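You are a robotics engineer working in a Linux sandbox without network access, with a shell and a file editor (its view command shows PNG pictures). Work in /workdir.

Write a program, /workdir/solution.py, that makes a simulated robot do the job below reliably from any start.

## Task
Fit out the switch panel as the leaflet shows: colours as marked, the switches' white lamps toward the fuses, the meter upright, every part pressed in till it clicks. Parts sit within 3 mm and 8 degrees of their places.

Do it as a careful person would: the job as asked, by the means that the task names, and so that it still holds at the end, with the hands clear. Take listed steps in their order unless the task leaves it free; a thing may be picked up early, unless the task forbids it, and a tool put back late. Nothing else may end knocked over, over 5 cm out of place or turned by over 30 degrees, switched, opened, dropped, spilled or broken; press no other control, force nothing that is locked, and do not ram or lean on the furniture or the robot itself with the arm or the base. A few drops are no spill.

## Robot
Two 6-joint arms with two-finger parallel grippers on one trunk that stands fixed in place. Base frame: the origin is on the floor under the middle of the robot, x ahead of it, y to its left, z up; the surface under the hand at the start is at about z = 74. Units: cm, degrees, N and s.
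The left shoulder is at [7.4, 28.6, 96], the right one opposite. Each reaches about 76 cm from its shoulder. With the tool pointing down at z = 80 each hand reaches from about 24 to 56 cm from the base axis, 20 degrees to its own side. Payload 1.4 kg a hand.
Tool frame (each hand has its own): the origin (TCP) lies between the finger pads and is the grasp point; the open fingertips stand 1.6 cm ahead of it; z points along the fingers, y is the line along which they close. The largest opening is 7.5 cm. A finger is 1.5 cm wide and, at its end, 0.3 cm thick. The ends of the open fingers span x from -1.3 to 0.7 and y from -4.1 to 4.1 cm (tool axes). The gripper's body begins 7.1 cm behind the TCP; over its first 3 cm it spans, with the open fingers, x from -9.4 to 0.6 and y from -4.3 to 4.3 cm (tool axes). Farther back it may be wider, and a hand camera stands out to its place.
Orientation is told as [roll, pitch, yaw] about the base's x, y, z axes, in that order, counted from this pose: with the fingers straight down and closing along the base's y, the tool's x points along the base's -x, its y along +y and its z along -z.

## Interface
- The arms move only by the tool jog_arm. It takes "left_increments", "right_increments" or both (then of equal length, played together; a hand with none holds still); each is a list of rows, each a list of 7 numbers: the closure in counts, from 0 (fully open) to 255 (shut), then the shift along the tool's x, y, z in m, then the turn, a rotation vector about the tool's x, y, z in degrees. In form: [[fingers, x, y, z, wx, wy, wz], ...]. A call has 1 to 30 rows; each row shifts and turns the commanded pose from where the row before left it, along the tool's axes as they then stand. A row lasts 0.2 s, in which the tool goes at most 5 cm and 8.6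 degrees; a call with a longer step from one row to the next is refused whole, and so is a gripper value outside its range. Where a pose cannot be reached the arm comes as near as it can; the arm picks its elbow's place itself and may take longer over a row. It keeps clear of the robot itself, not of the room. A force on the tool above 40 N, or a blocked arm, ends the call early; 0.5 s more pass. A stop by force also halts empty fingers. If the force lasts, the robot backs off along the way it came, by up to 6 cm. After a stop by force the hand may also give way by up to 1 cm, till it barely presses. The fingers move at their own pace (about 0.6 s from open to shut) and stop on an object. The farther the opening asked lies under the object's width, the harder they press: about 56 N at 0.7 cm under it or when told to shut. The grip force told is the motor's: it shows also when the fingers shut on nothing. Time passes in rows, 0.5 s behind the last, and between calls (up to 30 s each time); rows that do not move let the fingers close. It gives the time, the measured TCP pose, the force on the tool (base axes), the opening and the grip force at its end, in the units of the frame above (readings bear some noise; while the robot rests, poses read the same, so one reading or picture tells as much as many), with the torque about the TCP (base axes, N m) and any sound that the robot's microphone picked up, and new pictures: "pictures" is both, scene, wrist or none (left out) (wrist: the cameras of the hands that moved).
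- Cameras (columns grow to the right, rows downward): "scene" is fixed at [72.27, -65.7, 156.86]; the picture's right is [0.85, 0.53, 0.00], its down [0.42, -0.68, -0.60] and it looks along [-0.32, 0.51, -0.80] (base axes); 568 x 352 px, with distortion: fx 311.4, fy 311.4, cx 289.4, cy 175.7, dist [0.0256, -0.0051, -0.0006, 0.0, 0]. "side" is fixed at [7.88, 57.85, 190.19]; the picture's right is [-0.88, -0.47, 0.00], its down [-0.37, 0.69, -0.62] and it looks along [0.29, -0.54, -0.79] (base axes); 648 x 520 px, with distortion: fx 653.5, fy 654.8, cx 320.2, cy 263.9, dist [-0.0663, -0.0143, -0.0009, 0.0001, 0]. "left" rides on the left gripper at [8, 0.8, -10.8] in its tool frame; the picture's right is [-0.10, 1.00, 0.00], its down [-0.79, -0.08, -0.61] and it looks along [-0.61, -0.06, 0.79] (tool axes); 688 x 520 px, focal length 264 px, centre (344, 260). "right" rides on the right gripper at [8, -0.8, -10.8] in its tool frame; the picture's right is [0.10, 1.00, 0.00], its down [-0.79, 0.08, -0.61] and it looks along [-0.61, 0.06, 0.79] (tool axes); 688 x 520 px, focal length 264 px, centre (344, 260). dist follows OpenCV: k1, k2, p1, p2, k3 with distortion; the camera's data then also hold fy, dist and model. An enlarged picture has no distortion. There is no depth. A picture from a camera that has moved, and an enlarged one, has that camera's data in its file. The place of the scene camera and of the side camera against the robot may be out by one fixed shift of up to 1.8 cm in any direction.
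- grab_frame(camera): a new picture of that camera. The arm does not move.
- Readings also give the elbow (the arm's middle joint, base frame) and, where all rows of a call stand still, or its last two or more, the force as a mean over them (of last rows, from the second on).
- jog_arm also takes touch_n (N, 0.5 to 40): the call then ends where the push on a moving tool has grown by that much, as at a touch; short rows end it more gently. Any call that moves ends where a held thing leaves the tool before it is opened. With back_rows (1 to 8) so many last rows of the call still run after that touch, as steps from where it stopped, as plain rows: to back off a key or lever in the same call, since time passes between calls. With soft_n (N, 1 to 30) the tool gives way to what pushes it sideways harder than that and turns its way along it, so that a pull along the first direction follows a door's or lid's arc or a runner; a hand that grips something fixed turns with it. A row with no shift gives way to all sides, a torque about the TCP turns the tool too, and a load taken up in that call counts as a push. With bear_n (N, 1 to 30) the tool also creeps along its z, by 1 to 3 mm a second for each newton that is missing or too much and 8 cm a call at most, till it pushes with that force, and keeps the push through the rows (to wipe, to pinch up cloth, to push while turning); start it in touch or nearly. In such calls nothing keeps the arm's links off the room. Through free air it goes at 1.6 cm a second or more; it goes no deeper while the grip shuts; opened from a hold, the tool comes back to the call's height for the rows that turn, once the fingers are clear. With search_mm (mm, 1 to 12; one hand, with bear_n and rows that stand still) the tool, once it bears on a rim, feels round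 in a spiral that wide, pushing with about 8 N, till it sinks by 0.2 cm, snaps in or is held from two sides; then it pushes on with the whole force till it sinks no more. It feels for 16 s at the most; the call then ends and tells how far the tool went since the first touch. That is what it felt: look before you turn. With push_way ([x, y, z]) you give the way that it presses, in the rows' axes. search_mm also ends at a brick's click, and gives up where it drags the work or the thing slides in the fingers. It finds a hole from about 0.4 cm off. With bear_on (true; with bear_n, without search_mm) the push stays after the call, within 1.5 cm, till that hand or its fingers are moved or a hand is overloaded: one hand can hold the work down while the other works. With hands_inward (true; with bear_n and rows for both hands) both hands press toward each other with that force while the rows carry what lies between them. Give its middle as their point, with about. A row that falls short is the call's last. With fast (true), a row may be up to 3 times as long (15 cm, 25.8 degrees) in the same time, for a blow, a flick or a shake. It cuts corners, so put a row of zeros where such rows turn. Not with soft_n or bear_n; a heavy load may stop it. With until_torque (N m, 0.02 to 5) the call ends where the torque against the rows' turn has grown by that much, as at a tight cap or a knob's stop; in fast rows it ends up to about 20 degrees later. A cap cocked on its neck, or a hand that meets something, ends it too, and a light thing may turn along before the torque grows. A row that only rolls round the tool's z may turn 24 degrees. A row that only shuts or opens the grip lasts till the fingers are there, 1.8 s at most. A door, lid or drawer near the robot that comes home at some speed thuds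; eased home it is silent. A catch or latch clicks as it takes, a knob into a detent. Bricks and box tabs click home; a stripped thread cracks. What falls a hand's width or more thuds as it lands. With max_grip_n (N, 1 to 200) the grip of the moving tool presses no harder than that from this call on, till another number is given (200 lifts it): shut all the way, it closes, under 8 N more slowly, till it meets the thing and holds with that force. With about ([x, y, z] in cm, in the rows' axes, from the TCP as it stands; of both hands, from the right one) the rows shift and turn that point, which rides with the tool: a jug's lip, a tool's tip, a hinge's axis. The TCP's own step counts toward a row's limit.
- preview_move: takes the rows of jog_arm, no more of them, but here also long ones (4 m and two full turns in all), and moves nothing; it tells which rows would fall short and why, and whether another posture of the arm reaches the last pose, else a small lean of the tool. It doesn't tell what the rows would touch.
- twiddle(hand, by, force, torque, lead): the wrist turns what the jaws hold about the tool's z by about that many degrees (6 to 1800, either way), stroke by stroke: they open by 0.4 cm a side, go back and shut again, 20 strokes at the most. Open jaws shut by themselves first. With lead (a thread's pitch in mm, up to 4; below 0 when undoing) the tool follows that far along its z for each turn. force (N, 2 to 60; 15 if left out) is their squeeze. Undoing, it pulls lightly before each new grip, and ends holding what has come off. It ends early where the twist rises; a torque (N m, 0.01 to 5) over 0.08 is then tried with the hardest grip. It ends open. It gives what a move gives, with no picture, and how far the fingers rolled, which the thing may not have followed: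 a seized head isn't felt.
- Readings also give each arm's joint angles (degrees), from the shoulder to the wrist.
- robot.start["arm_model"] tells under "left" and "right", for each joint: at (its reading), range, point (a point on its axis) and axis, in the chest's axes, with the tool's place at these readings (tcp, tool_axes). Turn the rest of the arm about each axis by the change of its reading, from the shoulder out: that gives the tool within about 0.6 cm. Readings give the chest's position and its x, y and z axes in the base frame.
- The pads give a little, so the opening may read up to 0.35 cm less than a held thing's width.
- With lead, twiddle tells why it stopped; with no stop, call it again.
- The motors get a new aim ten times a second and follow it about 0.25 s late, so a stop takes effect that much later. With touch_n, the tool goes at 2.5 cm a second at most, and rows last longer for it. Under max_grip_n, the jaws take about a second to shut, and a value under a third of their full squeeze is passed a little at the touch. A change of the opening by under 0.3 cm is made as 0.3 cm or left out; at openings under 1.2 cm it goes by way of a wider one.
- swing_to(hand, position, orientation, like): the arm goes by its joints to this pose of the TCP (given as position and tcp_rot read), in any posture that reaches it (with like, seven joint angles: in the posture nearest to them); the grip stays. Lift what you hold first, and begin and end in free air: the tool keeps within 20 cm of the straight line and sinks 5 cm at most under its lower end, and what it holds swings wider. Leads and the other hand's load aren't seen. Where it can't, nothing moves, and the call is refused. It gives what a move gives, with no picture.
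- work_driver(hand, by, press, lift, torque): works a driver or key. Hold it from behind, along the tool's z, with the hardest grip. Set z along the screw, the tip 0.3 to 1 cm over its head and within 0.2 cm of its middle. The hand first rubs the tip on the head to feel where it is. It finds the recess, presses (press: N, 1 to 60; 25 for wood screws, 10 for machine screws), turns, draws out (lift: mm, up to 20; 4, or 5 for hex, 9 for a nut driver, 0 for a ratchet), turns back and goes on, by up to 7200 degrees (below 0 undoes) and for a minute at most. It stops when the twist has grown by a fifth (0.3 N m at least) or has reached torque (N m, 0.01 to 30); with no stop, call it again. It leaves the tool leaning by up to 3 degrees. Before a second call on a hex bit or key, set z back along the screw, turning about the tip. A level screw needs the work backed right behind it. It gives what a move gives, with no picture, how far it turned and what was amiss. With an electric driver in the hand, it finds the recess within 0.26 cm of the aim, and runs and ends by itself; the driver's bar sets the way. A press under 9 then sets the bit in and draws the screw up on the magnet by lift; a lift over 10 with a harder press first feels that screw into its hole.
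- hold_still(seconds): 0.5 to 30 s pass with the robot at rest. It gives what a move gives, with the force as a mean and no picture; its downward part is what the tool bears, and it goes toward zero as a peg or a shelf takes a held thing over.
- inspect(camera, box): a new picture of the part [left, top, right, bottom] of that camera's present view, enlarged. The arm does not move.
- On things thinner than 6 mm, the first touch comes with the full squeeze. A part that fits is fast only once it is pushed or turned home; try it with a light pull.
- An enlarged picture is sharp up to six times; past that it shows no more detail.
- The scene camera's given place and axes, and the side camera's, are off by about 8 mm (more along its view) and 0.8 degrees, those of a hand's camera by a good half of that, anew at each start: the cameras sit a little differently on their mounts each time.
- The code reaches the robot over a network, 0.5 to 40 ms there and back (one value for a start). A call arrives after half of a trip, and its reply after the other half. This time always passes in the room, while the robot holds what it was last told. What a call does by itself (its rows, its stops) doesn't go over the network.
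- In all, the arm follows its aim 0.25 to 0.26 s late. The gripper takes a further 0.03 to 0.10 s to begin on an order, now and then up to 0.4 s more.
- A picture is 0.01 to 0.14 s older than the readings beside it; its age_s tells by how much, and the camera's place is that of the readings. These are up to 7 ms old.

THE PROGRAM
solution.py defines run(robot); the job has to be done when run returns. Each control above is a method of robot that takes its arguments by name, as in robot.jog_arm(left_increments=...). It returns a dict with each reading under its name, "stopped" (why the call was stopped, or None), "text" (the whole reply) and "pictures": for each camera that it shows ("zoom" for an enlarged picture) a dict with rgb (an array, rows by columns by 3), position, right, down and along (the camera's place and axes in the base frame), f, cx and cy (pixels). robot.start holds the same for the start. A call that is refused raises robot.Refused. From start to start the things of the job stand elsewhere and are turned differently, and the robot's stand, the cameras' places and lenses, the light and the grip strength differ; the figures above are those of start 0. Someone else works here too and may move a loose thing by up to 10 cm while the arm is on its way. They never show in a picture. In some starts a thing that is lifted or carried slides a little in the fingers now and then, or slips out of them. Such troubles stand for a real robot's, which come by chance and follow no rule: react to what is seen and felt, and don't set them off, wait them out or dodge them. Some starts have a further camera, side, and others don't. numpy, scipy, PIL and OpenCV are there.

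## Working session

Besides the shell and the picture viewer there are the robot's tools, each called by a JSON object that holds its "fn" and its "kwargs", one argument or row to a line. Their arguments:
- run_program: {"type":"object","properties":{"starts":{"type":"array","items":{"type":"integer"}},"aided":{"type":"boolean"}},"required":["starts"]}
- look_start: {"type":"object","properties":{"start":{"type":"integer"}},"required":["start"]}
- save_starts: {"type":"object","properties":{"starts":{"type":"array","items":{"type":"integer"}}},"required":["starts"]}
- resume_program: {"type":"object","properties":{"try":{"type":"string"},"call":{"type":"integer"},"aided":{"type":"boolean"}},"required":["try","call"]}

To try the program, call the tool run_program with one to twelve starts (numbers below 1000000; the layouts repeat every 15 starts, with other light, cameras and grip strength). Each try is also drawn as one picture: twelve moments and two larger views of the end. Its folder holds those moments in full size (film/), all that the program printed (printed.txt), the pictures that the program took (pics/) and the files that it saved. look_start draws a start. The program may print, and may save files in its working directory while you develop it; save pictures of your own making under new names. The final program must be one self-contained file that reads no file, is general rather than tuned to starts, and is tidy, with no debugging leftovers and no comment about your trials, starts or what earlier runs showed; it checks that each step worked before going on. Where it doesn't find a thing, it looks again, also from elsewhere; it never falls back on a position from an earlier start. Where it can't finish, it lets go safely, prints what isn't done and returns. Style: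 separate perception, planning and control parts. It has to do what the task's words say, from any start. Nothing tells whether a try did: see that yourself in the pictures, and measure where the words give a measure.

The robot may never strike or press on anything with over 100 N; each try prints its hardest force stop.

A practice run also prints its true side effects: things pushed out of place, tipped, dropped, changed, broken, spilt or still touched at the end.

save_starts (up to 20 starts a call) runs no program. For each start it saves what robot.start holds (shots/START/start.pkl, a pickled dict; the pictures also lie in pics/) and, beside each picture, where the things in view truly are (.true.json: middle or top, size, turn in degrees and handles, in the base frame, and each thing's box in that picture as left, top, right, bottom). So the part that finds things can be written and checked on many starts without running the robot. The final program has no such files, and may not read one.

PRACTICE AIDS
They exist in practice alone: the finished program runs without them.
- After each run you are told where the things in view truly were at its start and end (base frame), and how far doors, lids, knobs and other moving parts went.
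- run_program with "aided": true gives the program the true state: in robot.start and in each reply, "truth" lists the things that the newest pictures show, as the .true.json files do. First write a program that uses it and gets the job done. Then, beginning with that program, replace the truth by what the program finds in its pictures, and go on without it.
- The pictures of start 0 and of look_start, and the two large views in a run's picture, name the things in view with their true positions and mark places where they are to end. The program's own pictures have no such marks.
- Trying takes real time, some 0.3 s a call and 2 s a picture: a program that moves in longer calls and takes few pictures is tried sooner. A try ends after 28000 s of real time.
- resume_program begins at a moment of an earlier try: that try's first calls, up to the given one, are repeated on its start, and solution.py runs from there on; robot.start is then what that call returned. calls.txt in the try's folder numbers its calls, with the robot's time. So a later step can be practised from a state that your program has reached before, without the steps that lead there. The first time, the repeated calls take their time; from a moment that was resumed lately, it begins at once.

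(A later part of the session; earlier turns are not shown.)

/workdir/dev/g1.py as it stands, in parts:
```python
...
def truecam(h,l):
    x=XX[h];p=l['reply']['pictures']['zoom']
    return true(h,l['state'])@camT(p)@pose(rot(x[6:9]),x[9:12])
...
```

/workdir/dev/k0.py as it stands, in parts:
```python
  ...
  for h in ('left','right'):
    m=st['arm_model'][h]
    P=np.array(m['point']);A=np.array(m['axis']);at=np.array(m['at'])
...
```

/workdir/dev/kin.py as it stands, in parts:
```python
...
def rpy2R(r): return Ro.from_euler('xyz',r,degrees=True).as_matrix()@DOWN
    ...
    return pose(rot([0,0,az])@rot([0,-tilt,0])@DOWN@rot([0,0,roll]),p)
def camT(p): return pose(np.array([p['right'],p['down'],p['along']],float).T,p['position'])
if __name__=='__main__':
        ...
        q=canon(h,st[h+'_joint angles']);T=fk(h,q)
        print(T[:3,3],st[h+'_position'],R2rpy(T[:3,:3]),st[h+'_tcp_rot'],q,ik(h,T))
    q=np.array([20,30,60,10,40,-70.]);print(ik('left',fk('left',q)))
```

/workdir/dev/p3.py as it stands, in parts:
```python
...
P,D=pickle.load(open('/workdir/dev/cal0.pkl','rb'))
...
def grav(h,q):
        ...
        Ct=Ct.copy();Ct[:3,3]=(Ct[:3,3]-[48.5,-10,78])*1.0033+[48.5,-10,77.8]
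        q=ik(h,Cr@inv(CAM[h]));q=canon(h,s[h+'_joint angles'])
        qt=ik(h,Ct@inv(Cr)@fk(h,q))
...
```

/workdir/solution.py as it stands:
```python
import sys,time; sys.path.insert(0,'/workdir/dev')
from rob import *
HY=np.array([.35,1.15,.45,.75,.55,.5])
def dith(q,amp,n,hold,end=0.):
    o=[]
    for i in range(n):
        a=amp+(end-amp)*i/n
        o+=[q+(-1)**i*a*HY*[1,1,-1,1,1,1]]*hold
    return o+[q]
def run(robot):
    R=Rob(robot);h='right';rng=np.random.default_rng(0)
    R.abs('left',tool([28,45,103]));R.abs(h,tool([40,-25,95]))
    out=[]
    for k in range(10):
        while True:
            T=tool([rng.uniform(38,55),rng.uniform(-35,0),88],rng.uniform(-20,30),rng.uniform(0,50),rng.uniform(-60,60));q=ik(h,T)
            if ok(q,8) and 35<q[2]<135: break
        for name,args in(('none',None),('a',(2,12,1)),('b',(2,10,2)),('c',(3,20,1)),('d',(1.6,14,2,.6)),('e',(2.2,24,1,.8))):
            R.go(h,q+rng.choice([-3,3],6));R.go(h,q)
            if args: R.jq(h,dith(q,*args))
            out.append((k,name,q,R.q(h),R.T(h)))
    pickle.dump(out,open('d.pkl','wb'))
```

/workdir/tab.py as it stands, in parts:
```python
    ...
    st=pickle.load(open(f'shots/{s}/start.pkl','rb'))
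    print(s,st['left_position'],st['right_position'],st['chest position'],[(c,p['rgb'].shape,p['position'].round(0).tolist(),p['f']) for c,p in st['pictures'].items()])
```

{"fn": "run_program", "kwargs": {
  "starts": [3,7]
}}

```text
start 3: the program crashed; ended at 19 s after 13 calls; force stops 0; side effects: none; picture: runs/010_start3/film.png
truly, at the start (base frame, cm): yellow panel switch middle [34.9, 12.3, 75.2], turned 144.0 degrees; orange panel fuse middle [69.6, -35.0, 74.2], turned -89.0 degrees; blue panel switch middle [49.2, 17.3, 75.2], turned 105.0 degrees; red panel fuse middle [63.4, -8.9, 74.2], turned 88.0 degrees; green panel switch middle [45.3, 30.1, 75.2], turned -91.0 degrees; blue panel fuse middle [51.3, -38.0, 74.2], turned -151.0 degrees; red panel switch middle [57.1, 16.5, 75.2], turned -46.0 degrees; yellow panel fuse middle [63.9, -32.8, 74.2], turned -15.0 degrees; volt meter middle [44.0, -49.8, 75.4], turned -115.0 degrees; round power outlet middle [40.3, -31.0, 75.5], turned 128.0 degrees; master key middle [65.3, -25.7, 74.9], turned -114.0 degrees; fuse cover middle [62.2, 2.0, 75.2], turned 116.0 degrees; switch panel middle [48.5, -10.0, 76.4], turned -90.0 degrees; fuse block middle [57.5, -36.2, 74.8], turned -90.0 degrees
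truly, at the end (base frame, cm): yellow panel switch middle [34.9, 12.3, 75.2], turned 144.0 degrees; orange panel fuse middle [69.6, -35.0, 74.2], turned -89.0 degrees; blue panel switch middle [49.2, 17.3, 75.2], turned 105.0 degrees; red panel fuse middle [63.4, -8.9, 74.2], turned 88.0 degrees; green panel switch middle [45.3, 30.1, 75.2], turned -91.0 degrees; blue panel fuse middle [51.3, -38.0, 74.2], turned -151.0 degrees; red panel switch middle [57.1, 16.5, 75.2], turned -46.0 degrees; yellow panel fuse middle [63.9, -32.8, 74.2], turned -15.0 degrees; volt meter middle [44.0, -49.8, 75.4], turned -115.0 degrees; round power outlet middle [40.3, -31.0, 75.5], turned 128.0 degrees; master key middle [65.3, -25.7, 74.9], turned -114.0 degrees; fuse cover middle [62.2, 2.0, 75.2], turned 116.0 degrees; fuse block middle [57.5, -36.2, 74.8], turned -90.0 degrees; switch panel middle [48.5, -10.0, 76.4], turned -90.0 degrees; panel leaflet middle [78.6, -0.6, 87.3], turned -89.0 degrees
Traceback (most recent call last):
  File "solution.py", line 20, in run
    if args: R.jq(h,dith(q,*args))
             ~~~~^^^^^^^^^^^^^^^^^
  File "/workdir/dev/rob.py", line 58, in _jq
    for i in range(0,len(rows),30): r=s.jog(h,rows[i:i+30],**k)
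                                      ~~~~~^^^^^^^^^^^^^^^^^^^^
  File "/workdir/dev/rob.py", line 21, in jog
    return s.call('jog_arm',**{h+'_increments':rows},**k)
           ~~~~~~^^^^^^^^^^^^^^^^^^^^^^^^^^^^^^^^^^^^^^^^
  File "/workdir/dev/rob.py", line 10, in call
    r=getattr(s.r,name)(**k)
Refused: row 2 steps farther than a row can; nothing moved

start 7: the program crashed; ended at 19 s after 13 calls; force stops 0; side effects: none; picture: runs/010_start7/film.png
truly, at the start (base frame, cm): yellow panel switch middle [49.7, 20.0, 75.2], turned -4.0 degrees; orange panel fuse middle [34.7, -14.9, 74.2], turned 170.0 degrees; blue panel switch middle [64.2, -4.9, 75.2], turned 22.0 degrees; red panel fuse middle [58.1, 0.0, 74.2], turned -11.0 degrees; green panel switch middle [28.8, 17.0, 75.2], turned 133.0 degrees; blue panel fuse middle [65.1, -13.0, 74.2], turned 56.0 degrees; red panel switch middle [54.3, 14.2, 75.2], turned 90.0 degrees; yellow panel fuse middle [37.4, -20.7, 74.2], turned -63.0 degrees; volt meter middle [64.5, -31.3, 75.4], turned -180.0 degrees; round power outlet middle [32.4, -36.9, 75.5], turned -83.0 degrees; master key middle [49.2, -29.9, 74.9], turned 14.0 degrees; fuse cover middle [60.4, 29.7, 75.2], turned -96.0 degrees; switch panel middle [48.5, -5.0, 76.4], turned -90.0 degrees; fuse block middle [57.5, -31.2, 74.8], turned -90.0 degrees
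truly, at the end (base frame, cm): yellow panel switch middle [49.7, 20.0, 75.2], turned -4.0 degrees; orange panel fuse middle [34.7, -14.9, 74.2], turned 170.0 degrees; blue panel switch middle [64.2, -4.9, 75.2], turned 22.0 degrees; red panel fuse middle [58.1, 0.0, 74.2], turned -11.0 degrees; green panel switch middle [28.8, 17.0, 75.2], turned 133.0 degrees; blue panel fuse middle [65.1, -13.0, 74.2], turned 56.0 degrees; red panel switch middle [54.3, 14.2, 75.2], turned 90.0 degrees; yellow panel fuse middle [37.4, -20.7, 74.2], turned -63.0 degrees; volt meter middle [64.5, -31.3, 75.4], turned -180.0 degrees; round power outlet middle [32.4, -36.9, 75.5], turned -83.0 degrees; master key middle [49.2, -29.9, 74.9], turned 14.0 degrees; fuse cover middle [60.4, 29.7, 75.2], turned -96.0 degrees; fuse block middle [57.5, -31.2, 74.8], turned -90.0 degrees; switch panel middle [48.5, -5.0, 76.4], turned -90.0 degrees; panel leaflet middle [82.2, 0.5, 87.3], turned -91.0 degrees
Traceback (most recent call last):
  File "solution.py", line 20, in run
    if args: R.jq(h,dith(q,*args))
             ~~~~^^^^^^^^^^^^^^^^^
  File "/workdir/dev/rob.py", line 58, in _jq
    for i in range(0,len(rows),30): r=s.jog(h,rows[i:i+30],**k)
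                                      ~~~~~^^^^^^^^^^^^^^^^^^^^
  File "/workdir/dev/rob.py", line 21, in jog
    return s.call('jog_arm',**{h+'_increments':rows},**k)
           ~~~~~~^^^^^^^^^^^^^^^^^^^^^^^^^^^^^^^^^^^^^^^^
  File "/workdir/dev/rob.py", line 10, in call
    r=getattr(s.r,name)(**k)
Refused: row 2 steps farther than a row can; nothing moved
```

```bash
cd /workdir/dev; cat > d1.py <<'E'
from p3 import *
import glob
for f in sorted(glob.glob('/workdir/runs/010*/d.pkl')):
    O=pickle.load(open(f,'rb'))
    for n in dict.fromkeys(o[1] for o in O):
        d=[o for o in O if o[1]==n];E=np.array([o[3]-o[2] for o in d]);P=np.array([o[4][:3,3]-fk('right',o[2])[:3,3] for o in d])
        print(n,'mean',E.mean(0),'std',E.std(0),'pos mean',P.mean(0),'std',P.std(0))
    for k in range(10):
        d=[o for o in O if o[0]==k and o[1]!='none'];E=np.array([o[3]-o[2] for o in d]);print(d[0][2].round(0),E.mean(0),E.std(0),grav('right',d[0][2])[1:4])
E
python3 d1.py
```

```text
(no output)
```

```bash
cd /workdir; sed -i 's/\[1,1,-1,1,1,1\]/[1,1,-1,-1,1,1]/' solution.py; sed -i 's/010\*/011*/' dev/d1.py
```

```text
(no output)
```

{"fn": "run_program", "kwargs": {
  "starts": [3]
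}}

```text
start 3: the program ran to its end; ended at 366 s after 172 calls; force stops 0; side effects: none; picture: runs/011_start3/film.png
truly, at the start (base frame, cm): yellow panel switch middle [34.9, 12.3, 75.2], turned 144.0 degrees; orange panel fuse middle [69.6, -35.0, 74.2], turned -89.0 degrees; blue panel switch middle [49.2, 17.3, 75.2], turned 105.0 degrees; red panel fuse middle [63.4, -8.9, 74.2], turned 88.0 degrees; green panel switch middle [45.3, 30.1, 75.2], turned -91.0 degrees; blue panel fuse middle [51.3, -38.0, 74.2], turned -151.0 degrees; red panel switch middle [57.1, 16.5, 75.2], turned -46.0 degrees; yellow panel fuse middle [63.9, -32.8, 74.2], turned -15.0 degrees; volt meter middle [44.0, -49.8, 75.4], turned -115.0 degrees; round power outlet middle [40.3, -31.0, 75.5], turned 128.0 degrees; master key middle [65.3, -25.7, 74.9], turned -114.0 degrees; fuse cover middle [62.2, 2.0, 75.2], turned 116.0 degrees; switch panel middle [48.5, -10.0, 76.4], turned -90.0 degrees; fuse block middle [57.5, -36.2, 74.8], turned -90.0 degrees
truly, at the end (base frame, cm): yellow panel switch middle [34.9, 12.3, 75.2], turned 144.0 degrees; orange panel fuse middle [69.6, -35.0, 74.2], turned -89.0 degrees; blue panel switch middle [49.2, 17.3, 75.2], turned 105.0 degrees; red panel fuse middle [63.4, -8.9, 74.2], turned 88.0 degrees; green panel switch middle [45.3, 30.1, 75.2], turned -91.0 degrees; blue panel fuse middle [51.3, -38.0, 74.2], turned -151.0 degrees; red panel switch middle [57.1, 16.5, 75.2], turned -46.0 degrees; yellow panel fuse middle [63.9, -32.8, 74.2], turned -15.0 degrees; volt meter middle [44.0, -49.8, 75.4], turned -115.0 degrees; round power outlet middle [40.3, -31.0, 75.5], turned 128.0 degrees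; master key middle [65.3, -25.7, 74.9], turned -114.0 degrees; fuse cover middle [62.2, 2.0, 75.2], turned 116.0 degrees; switch panel middle [48.5, -10.0, 76.4], turned -90.0 degrees; fuse block middle [57.5, -36.2, 74.8], turned -90.0 degrees; panel leaflet middle [78.6, -0.6, 87.3], turned -89.0 degrees
```

```bash
cd /workdir/dev; python3 d1.py
```

```text
none mean [ 0.11 -0.22  0.47  0.16  0.07  0.25] std [0.27 0.81 0.56 0.59 0.69 0.48] pos mean [-0.31  0.01 -0.15] std [0.4  0.31 0.69]
a mean [ 0.04  0.08  0.3  -0.03 -0.02 -0.  ] std [0.06 0.12 0.17 0.11 0.1  0.12] pos mean [-0.16 -0.03 -0.22] std [0.06 0.04 0.07]
b mean [ 0.    0.05  0.28 -0.11 -0.02 -0.12] std [0.08 0.15 0.15 0.19 0.12 0.07] pos mean [-0.11 -0.04 -0.19] std [0.07 0.05 0.1 ]
c mean [ 0.03  0.04  0.26  0.   -0.03 -0.  ] std [0.09 0.07 0.17 0.12 0.12 0.1 ] pos mean [-0.14 -0.04 -0.19] std [0.06 0.05 0.07]
d mean [ 0.03  0.01  0.33 -0.08 -0.04 -0.05] std [0.11 0.13 0.12 0.19 0.16 0.09] pos mean [-0.17 -0.05 -0.18] std [0.08 0.02 0.08]
e mean [ 0.02  0.11  0.28 -0.05 -0.05 -0.05] std [0.09 0.11 0.12 0.19 0.15 0.08] pos mean [-0.15 -0.04 -0.23] std [0.07 0.05 0.07]
[ 1. 43. 68. 68.  0. 57.] [-0.07  0.2   0.21 -0.08 -0.09 -0.07] [0.05 0.14 0.14 0.12 0.1  0.09] [11.21  5.34  0.1 ]
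[ 22.  16. 127. -10.  17.  73.] [-0.01 -0.    0.31 -0.01 -0.12  0.02] [0.04 0.07 0.08 0.26 0.06 0.08] [7.98 5.62 1.39]
[ 32.  10. 125.  15.  29.  74.] [ 0.02 -0.07  0.32 -0.1   0.04 -0.1 ] [0.1  0.05 0.07 0.15 0.06 0.12] [7.04 5.62 0.99]
[ 21.  14. 114.  30.  -2.  49.] [-0.    0.02  0.24  0.08  0.08 -0.  ] [0.05 0.14 0.16 0.11 0.04 0.08] [7.7  5.62 0.74]
[ 46.   9. 132.  -8.  13. -30.] [ 0.15 -0.02  0.3  -0.09  0.04 -0.02] [0.1  0.05 0.05 0.1  0.17 0.12] [7.06 5.64 1.34]
[45. 42. 77. 38. 36.  3.] [ 0.09 -0.03  0.43 -0.   -0.02  0.05] [0.04 0.06 0.1  0.14 0.09 0.07] [11.61  5.83  0.7 ]
[ 6. 32. 90. 28. -1. 40.] [ 0.07  0.16  0.22  0.03  0.03 -0.11] [0.05 0.1  0.17 0.11 0.05 0.04] [10.56  6.01  0.95]
[ 17.  11. 122.   8.  -7. -32.] [ 0.02  0.07  0.38 -0.03 -0.12 -0.07] [0.06 0.07 0.06 0.13 0.13 0.  ] [7.54 5.84 1.17]
[  1.  15. 121.  -2.   1.   8.] [-0.03  0.15  0.11 -0.05 -0.18 -0.08] [0.07 0.05 0.1  0.17 0.15 0.09] [8.09 5.88 1.33]
[ 22.  23. 100.  49.   1.  -9.] [ 0.03  0.09  0.41 -0.25  0.02 -0.08] [0.05 0.05 0.12 0.1  0.05 0.14] [8.7  5.38 0.33]
```

```bash
cd /workdir
mkdir -p src; cat > src/a_geometry.py <<'E'
"""Fits out the switch panel: fuses, fuse cover, switches, volt meter, power outlet, master key.

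Units are cm, degrees and N. Poses are 4x4 matrices; most helpers also take stacks of them.
The file has these parts: geometry, the arms' kinematics, models of the things, perception,
planning, control, and the job itself.
"""
import itertools

import cv2
import numpy as np
from scipy.ndimage import gaussian_filter1d
from scipy.optimize import least_squares
from scipy.spatial import ConvexHull
from scipy.spatial.transform import Rotation

# =============================================================================================
# Geometry
# =============================================================================================

EX, EY, EZ = np.eye(3)


def unit(v):
    v = np.asarray(v, float)
    return v / np.maximum(np.linalg.norm(v, axis=-1, keepdims=True), 1e-12)


def rot(vector):
    """Rotation matrices of rotation vectors in degrees."""
    v = np.radians(np.asarray(vector, float))
    angle = np.linalg.norm(v, axis=-1)[..., None, None]
    k = np.cross(np.eye(3), unit(v)[..., None, :])
    return np.eye(3) + np.sin(angle) * k + (1 - np.cos(angle)) * (k @ k)


def rotvec(matrix):
    return np.degrees(Rotation.from_matrix(matrix).as_rotvec())


def pose(rotation=np.eye(3), position=(0, 0, 0)):
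    rotation, position = np.asarray(rotation, float), np.asarray(position, float)
    out = np.zeros(np.broadcast_shapes(rotation.shape[:-2], position.shape[:-1]) + (4, 4))
    out[..., :3, :3], out[..., :3, 3], out[..., 3, 3] = rotation, position, 1
    return out


def shift(position):
    return pose(position=position)


def turn(axis, angle):
    return pose(rot(np.asarray(angle, float)[..., None] * axis))


def inv(T):
    back = np.swapaxes(T[..., :3, :3], -1, -2)
    return pose(back, -(back @ T[..., :3, 3:])[..., 0])


def apply(T, points):
    """Points (n, 3), or one point, carried by the pose or by each pose of a stack."""
    points = np.asarray(points, float)
    if points.ndim == 1:
        return T[..., :3, :3] @ points + T[..., :3, 3]
    return points @ np.swapaxes(T[..., :3, :3], -1, -2) + T[..., None, :3, 3]


def nudge(twist):
    """Pose of a rotation vector and a shift, six numbers in all."""
    twist = np.asarray(twist, float)
    return pose(rot(twist[..., :3]), twist[..., 3:])


def twist_of(T):
    return np.concatenate([rotvec(T[..., :3, :3]), T[..., :3, 3]], axis=-1)


def about(point, T):
    """The motion T, carried out about a point."""
    return shift(point) @ T @ shift(-np.asarray(point, float))


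def angle_between(a, b):
    return np.degrees(np.arccos(np.clip(np.sum(unit(a) * unit(b), axis=-1), -1, 1)))


def align(a, b):
    """Smallest rotation that takes direction a to direction b."""
    axis = np.cross(a, b)
    if np.linalg.norm(axis) < 1e-9 and np.ndim(axis) == 1:
        axis = np.cross(a, EX if abs(unit(a)[0]) < 0.9 else EY)
    return rot(unit(axis) * angle_between(a, b)[..., None])


def heading(v):
    return np.degrees(np.arctan2(v[..., 1], v[..., 0]))


def ramp(value, low, high):
    """0 at low, 1 at high, and constant beyond them."""
    return np.clip((value - low) / (high - low), 0, 1)


def corners(low, high):
    return np.array(list(itertools.product(*zip(low, high))), float)
E
cat > src/b_kinematics.py <<'E'
# =============================================================================================
# Kinematics
# =============================================================================================

HANDS = ("left", "right")
SIDE = {"left": 1.0, "right": -1.0}
TOOL_DOWN = np.diag([-1.0, 1.0, -1.0])

# Six joints a side, both sides counted alike: azimuth, shoulder, elbow, wrist pitch, yaw, roll.
JOINT_AXES = np.array([EZ, EY, EY, EY, -EZ, EX])
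JOINT_ORIGINS = np.array([[0, 0, 0], [2, 0, 0], [0, 0, 26.4], [24.5, 0, 6], [7.4, 0, 0], [0, 0, 0]])
JOINT_ZERO = np.array([0, 0, 90, 0, 0, 0.0])
JOINT_LOW = np.array([-148, -88, 2, -88, -88, -118.0])
JOINT_HIGH = np.array([148, 118, 175, 88, 88, 118.0])
STRAIGHT_ELBOW = np.degrees(np.arctan2(6, 24.5))
FLANGE = pose(rot([0, 90, 0]), [16.63, 0, -4.4])
LINK_MASSES = ((1, [0, 0, 13], 1.47), (2, [12, 0, 5.4], 0.98), (3, [6, 0, 2.5], 0.47),
               (4, [3.5, 0, 0], 0.4), (5, [7.6, 0, -0.9], 0.75))
GIVE = np.array([0, 0.03, 0.03, 0.45, 0.45, 0.45])        # degrees a N m, behind the encoders


def links(q):
    """Frames of the six links and of the tool, from the arm's foot."""
    q = np.asarray(q, float) - JOINT_ZERO
    frames, T = [], np.eye(4)
    for j in range(6):
        T = T @ pose(rot(q[..., j, None] * JOINT_AXES[j]), JOINT_ORIGINS[j])
        frames.append(T)
    return frames + [T @ FLANGE]


def solve_joints(T):
    """Joint angles, elbow up, for tool poses from the arm's foot; NaN where out of reach."""
    wrist = T @ inv(FLANGE)
    centre = wrist[..., :3, 3]
    azimuth = heading(centre)
    R = rot(-azimuth[..., None] * EZ) @ wrist[..., :3, :3]
    yaw = np.arcsin(np.clip(-R[..., 1, 0], -1, 1))
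    pitch = np.arctan2(-R[..., 2, 0], R[..., 0, 0])
    roll = np.arctan2(-R[..., 1, 2], R[..., 1, 1])
    out = np.hypot(centre[..., 0], centre[..., 1]) - 2 - 7.4 * np.cos(pitch)
    up = centre[..., 2] + 7.4 * np.sin(pitch)
    upper, fore = 26.4, np.hypot(24.5, 6)
    cosine = (out ** 2 + up ** 2 - upper ** 2 - fore ** 2) / (2 * upper * fore)
    bend = np.arccos(np.where(np.abs(cosine) <= 1, cosine, np.nan))
    shoulder = np.degrees(np.arctan2(out, up)
                          - np.arctan2(fore * np.sin(bend), upper + fore * np.cos(bend)))
    elbow = np.degrees(bend) + STRAIGHT_ELBOW
    return np.stack([azimuth, shoulder, elbow, np.degrees(pitch) - shoulder - elbow + 90,
                     np.degrees(yaw), np.degrees(roll)], axis=-1)


def jacobian(frames, point):
    """Turn and shift (rad, cm) of a point that rides on the tool, for a radian of each joint."""
    axes = np.stack([frames[j][..., :3, :3] @ JOINT_AXES[j] for j in range(6)], axis=-2)
    arms = np.stack([point - frames[j][..., :3, 3] for j in range(6)], axis=-2)
    return np.swapaxes(np.concatenate([axes, np.cross(axes, arms)], axis=-1), -1, -2)


def gravity_torque(q):
    frames = links(q)
    torque = np.zeros(np.shape(q))
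    for link, centre, mass in LINK_MASSES:
        lift = jacobian(frames, apply(frames[link], centre))[..., 5, :link + 1]
        torque[..., :link + 1] -= 0.0981 * mass * lift
    return torque


def joint_margin(q):
    """Degrees left to the nearest joint limit, a straight elbow being one; -1 if unreachable."""
    room = np.minimum(q - JOINT_LOW, JOINT_HIGH - q).min(axis=-1)
    return np.nan_to_num(np.minimum(room, q[..., 2] - STRAIGHT_ELBOW), nan=-1)


def reading_pose(reply, hand):
    rotation = Rotation.from_euler("xyz", reply[hand + "_tcp_rot"], degrees=True).as_matrix()
    return pose(rotation @ TOOL_DOWN, reply[hand + "_position"])


def camera_pose(picture):
    axes = np.array([picture["right"], picture["down"], picture["along"]], float).T
    return pose(Rotation.from_matrix(axes).as_matrix(), picture["position"])


class Chain:
    """One arm: where its readings say it is, and where it truly is once calibrated."""

    # Spread of the unknowns: the foot's pose, the joints' zeros, the camera's pose on the hand.
    SPREAD = np.array([1.0] * 6 + [0.5, 1, 1, 3, 2, 1.5] + [0.5] * 3 + [0.4] * 3)

    def __init__(self, start, hand):
        self.hand = hand
        points = np.array(start["arm_model"][hand]["point"])
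        chest = np.round(start["chest position"], 1)
        self.foot = shift(chest + [points[0, 0], points[0, 1], points[1, 2]])
        self.given_mount = inv(reading_pose(start, hand)) @ camera_pose(start["pictures"][hand])
        self.set_errors(np.zeros(18))

    def set_errors(self, errors):
        self.errors = errors
        self.base = self.foot @ nudge(errors[:6])
        self.zeros = errors[6:12]
        self.mount = self.given_mount @ nudge(errors[12:])

    def read_joints(self, reply):
        """The joint readings, refined by the tool's position, which is told more finely."""
        q = np.array(reply[self.hand + "_joint angles"], float)[[0, 1, 3, 4, 5, 6]]
        q[4] -= 90
        if self.hand == "left":
            q *= [-1, 1, 1, 1, -1, -1]
        frames = links(q)
        J = np.radians(jacobian(frames, frames[-1][:3, 3])[3:])
        miss = np.array(reply[self.hand + "_position"]) - apply(self.foot, frames[-1][:3, 3])
        return q + J.T @ np.linalg.solve(J @ J.T + 0.1 * np.eye(3), miss)

    def nominal(self, q):
        """The tool's pose as the robot itself reckons it."""
        return self.foot @ links(q)[-1]

    def frames(self, q):
        return [self.base @ T for T in links(q + self.zeros + GIVE * gravity_torque(q))]

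    def tool(self, q):
        return self.frames(q)[-1]

    def joints_for(self, T):
        q = solve_joints(inv(self.base) @ T) - self.zeros
        return q - GIVE * gravity_torque(q)
E
cat > build.py <<'E'
import glob,sys
parts=[open(f).read().strip('\n') for f in sorted(glob.glob('/workdir/src/*.py'))]
text='\n\n\n'.join(parts)+'\n'
open('/workdir/dev/sol.py','w').write(text)
if len(sys.argv)>1:
    extra=''.join('\n\n'+open(f).read() for f in sys.argv[1:] if f!='final')
    open('/workdir/solution.py','w').write(text+extra)
print(len(text.split('\n')),'lines')
E
python3 build.py; cat > dev/t1.py <<'E'
from sol import *
import pickle,time
np.set_printoptions(precision=3,suppress=True,linewidth=160)
log=pickle.load(open('/workdir/runs/008_start0/log.pkl','rb'))
st=pickle.load(open('/workdir/shots/0/start.pkl','rb'))
for h in HANDS:
    c=Chain(st,h);E=[];M=[]
    for l in log:
        if l['name']=='inspect' and l['args']['camera']==h:
            q=c.read_joints(l['state']);T=c.nominal(q)
            E.append(twist_of(inv(T)@reading_pose(l['state'],h)));M.append(twist_of(inv(T@c.given_mount)@camera_pose(l['reply']['pictures']['zoom'])))
            assert np.abs(solve_joints(inv(c.foot)@T)-q).max()<1e-6
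    print(h,np.mean(E,0),np.std(E,0),np.mean(M,0),np.std(M,0))
import p3
print(gravity_torque(q),p3.grav(h,q))
Q=q+np.random.randn(20000,6);t=time.time();T=c.tool(Q);print(time.time()-t);t=time.time();print(np.abs(c.joints_for(T)-Q).max());print(time.time()-t)
t=time.time()
for i in range(100): c.tool(q)
print((time.time()-t)/100)
# stiffness from force readings
import kin
for run in('008_start0',):
  for h in HANDS:
    c=Chain(st,h);cmd=None;A=[];B=[]
    for l in log:
        if l['name']=='swing_to' and l['args']['hand']==h: cmd=pose(kin.rpy2R(l['args']['orientation']),l['args']['position'])
        if l['name']=='jog_arm' and h+'_increments' in l['args']:
            for r in l['args'][h+'_increments']: cmd=cmd@pose(rot(r[4:]),np.array(r[1:4])*100)
        if l['name']=='hold_still' and cmd is not None:
            s=l['state'];q=c.read_joints(s);qc=solve_joints(inv(c.foot)@cmd);F=links(q);J=jacobian(F,F[-1][:3,3])
            tau=J[:3].T@s[h+'_ft_torque']+J[3:].T@s[h+'_mean force']/100
            if np.abs(qc-q).max()<3: A.append(qc-q);B.append(tau)
    A=np.array(A);B=np.array(B)
    for j in range(6):
        k=np.polyfit(np.radians(A[:,j]),B[:,j],1);print(h,j,k,np.corrcoef(A[:,j],B[:,j])[0,1])
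E
cd dev; python3 t1.py
```

```text
236 lines
left [-0.008  0.002  0.001 -0.    -0.    -0.001] [0.034 0.039 0.044 0.003 0.004 0.005] [-0.035  0.078 -0.031 -0.04  -0.013  0.018] [0.042 0.041 0.046 0.032 0.035 0.036]
right [ 0.006  0.002  0.001 -0.001 -0.001  0.001] [0.039 0.038 0.037 0.004 0.004 0.005] [ 0.01  -0.025  0.009  0.011  0.019 -0.002] [0.04  0.032 0.047 0.038 0.034 0.031]
[ 0.   12.99  5.87  0.61 -0.2  -0.02] [ 0.   12.99  5.87  0.61 -0.2  -0.02]
0.14853954315185547
0.011653955997850574
0.07507157325744629
0.0006043887138366699
left 0 [-28.33   0.03] -0.4898148206844588
left 1 [23.38  0.17] 0.6092336844924356
left 2 [-47.96  -0.08] -0.542183675072698
left 3 [32.79 -0.13] 0.4752437536715387
left 4 [-1.67  0.  ] -0.2648525036343542
left 5 [-7.18  0.01] -0.35412135870526557
right 0 [-26.13  -0.03] -0.5774098029872599
right 1 [21.94  0.22] 0.7269869867947842
right 2 [-50.25   0.09] -0.5846731886927263
right 3 [33.25 -0.02] 0.4278021145128398
right 4 [ 1.26 -0.  ] 0.16801579014201817
right 5 [-11.42   0.05] -0.5800579427956097
```

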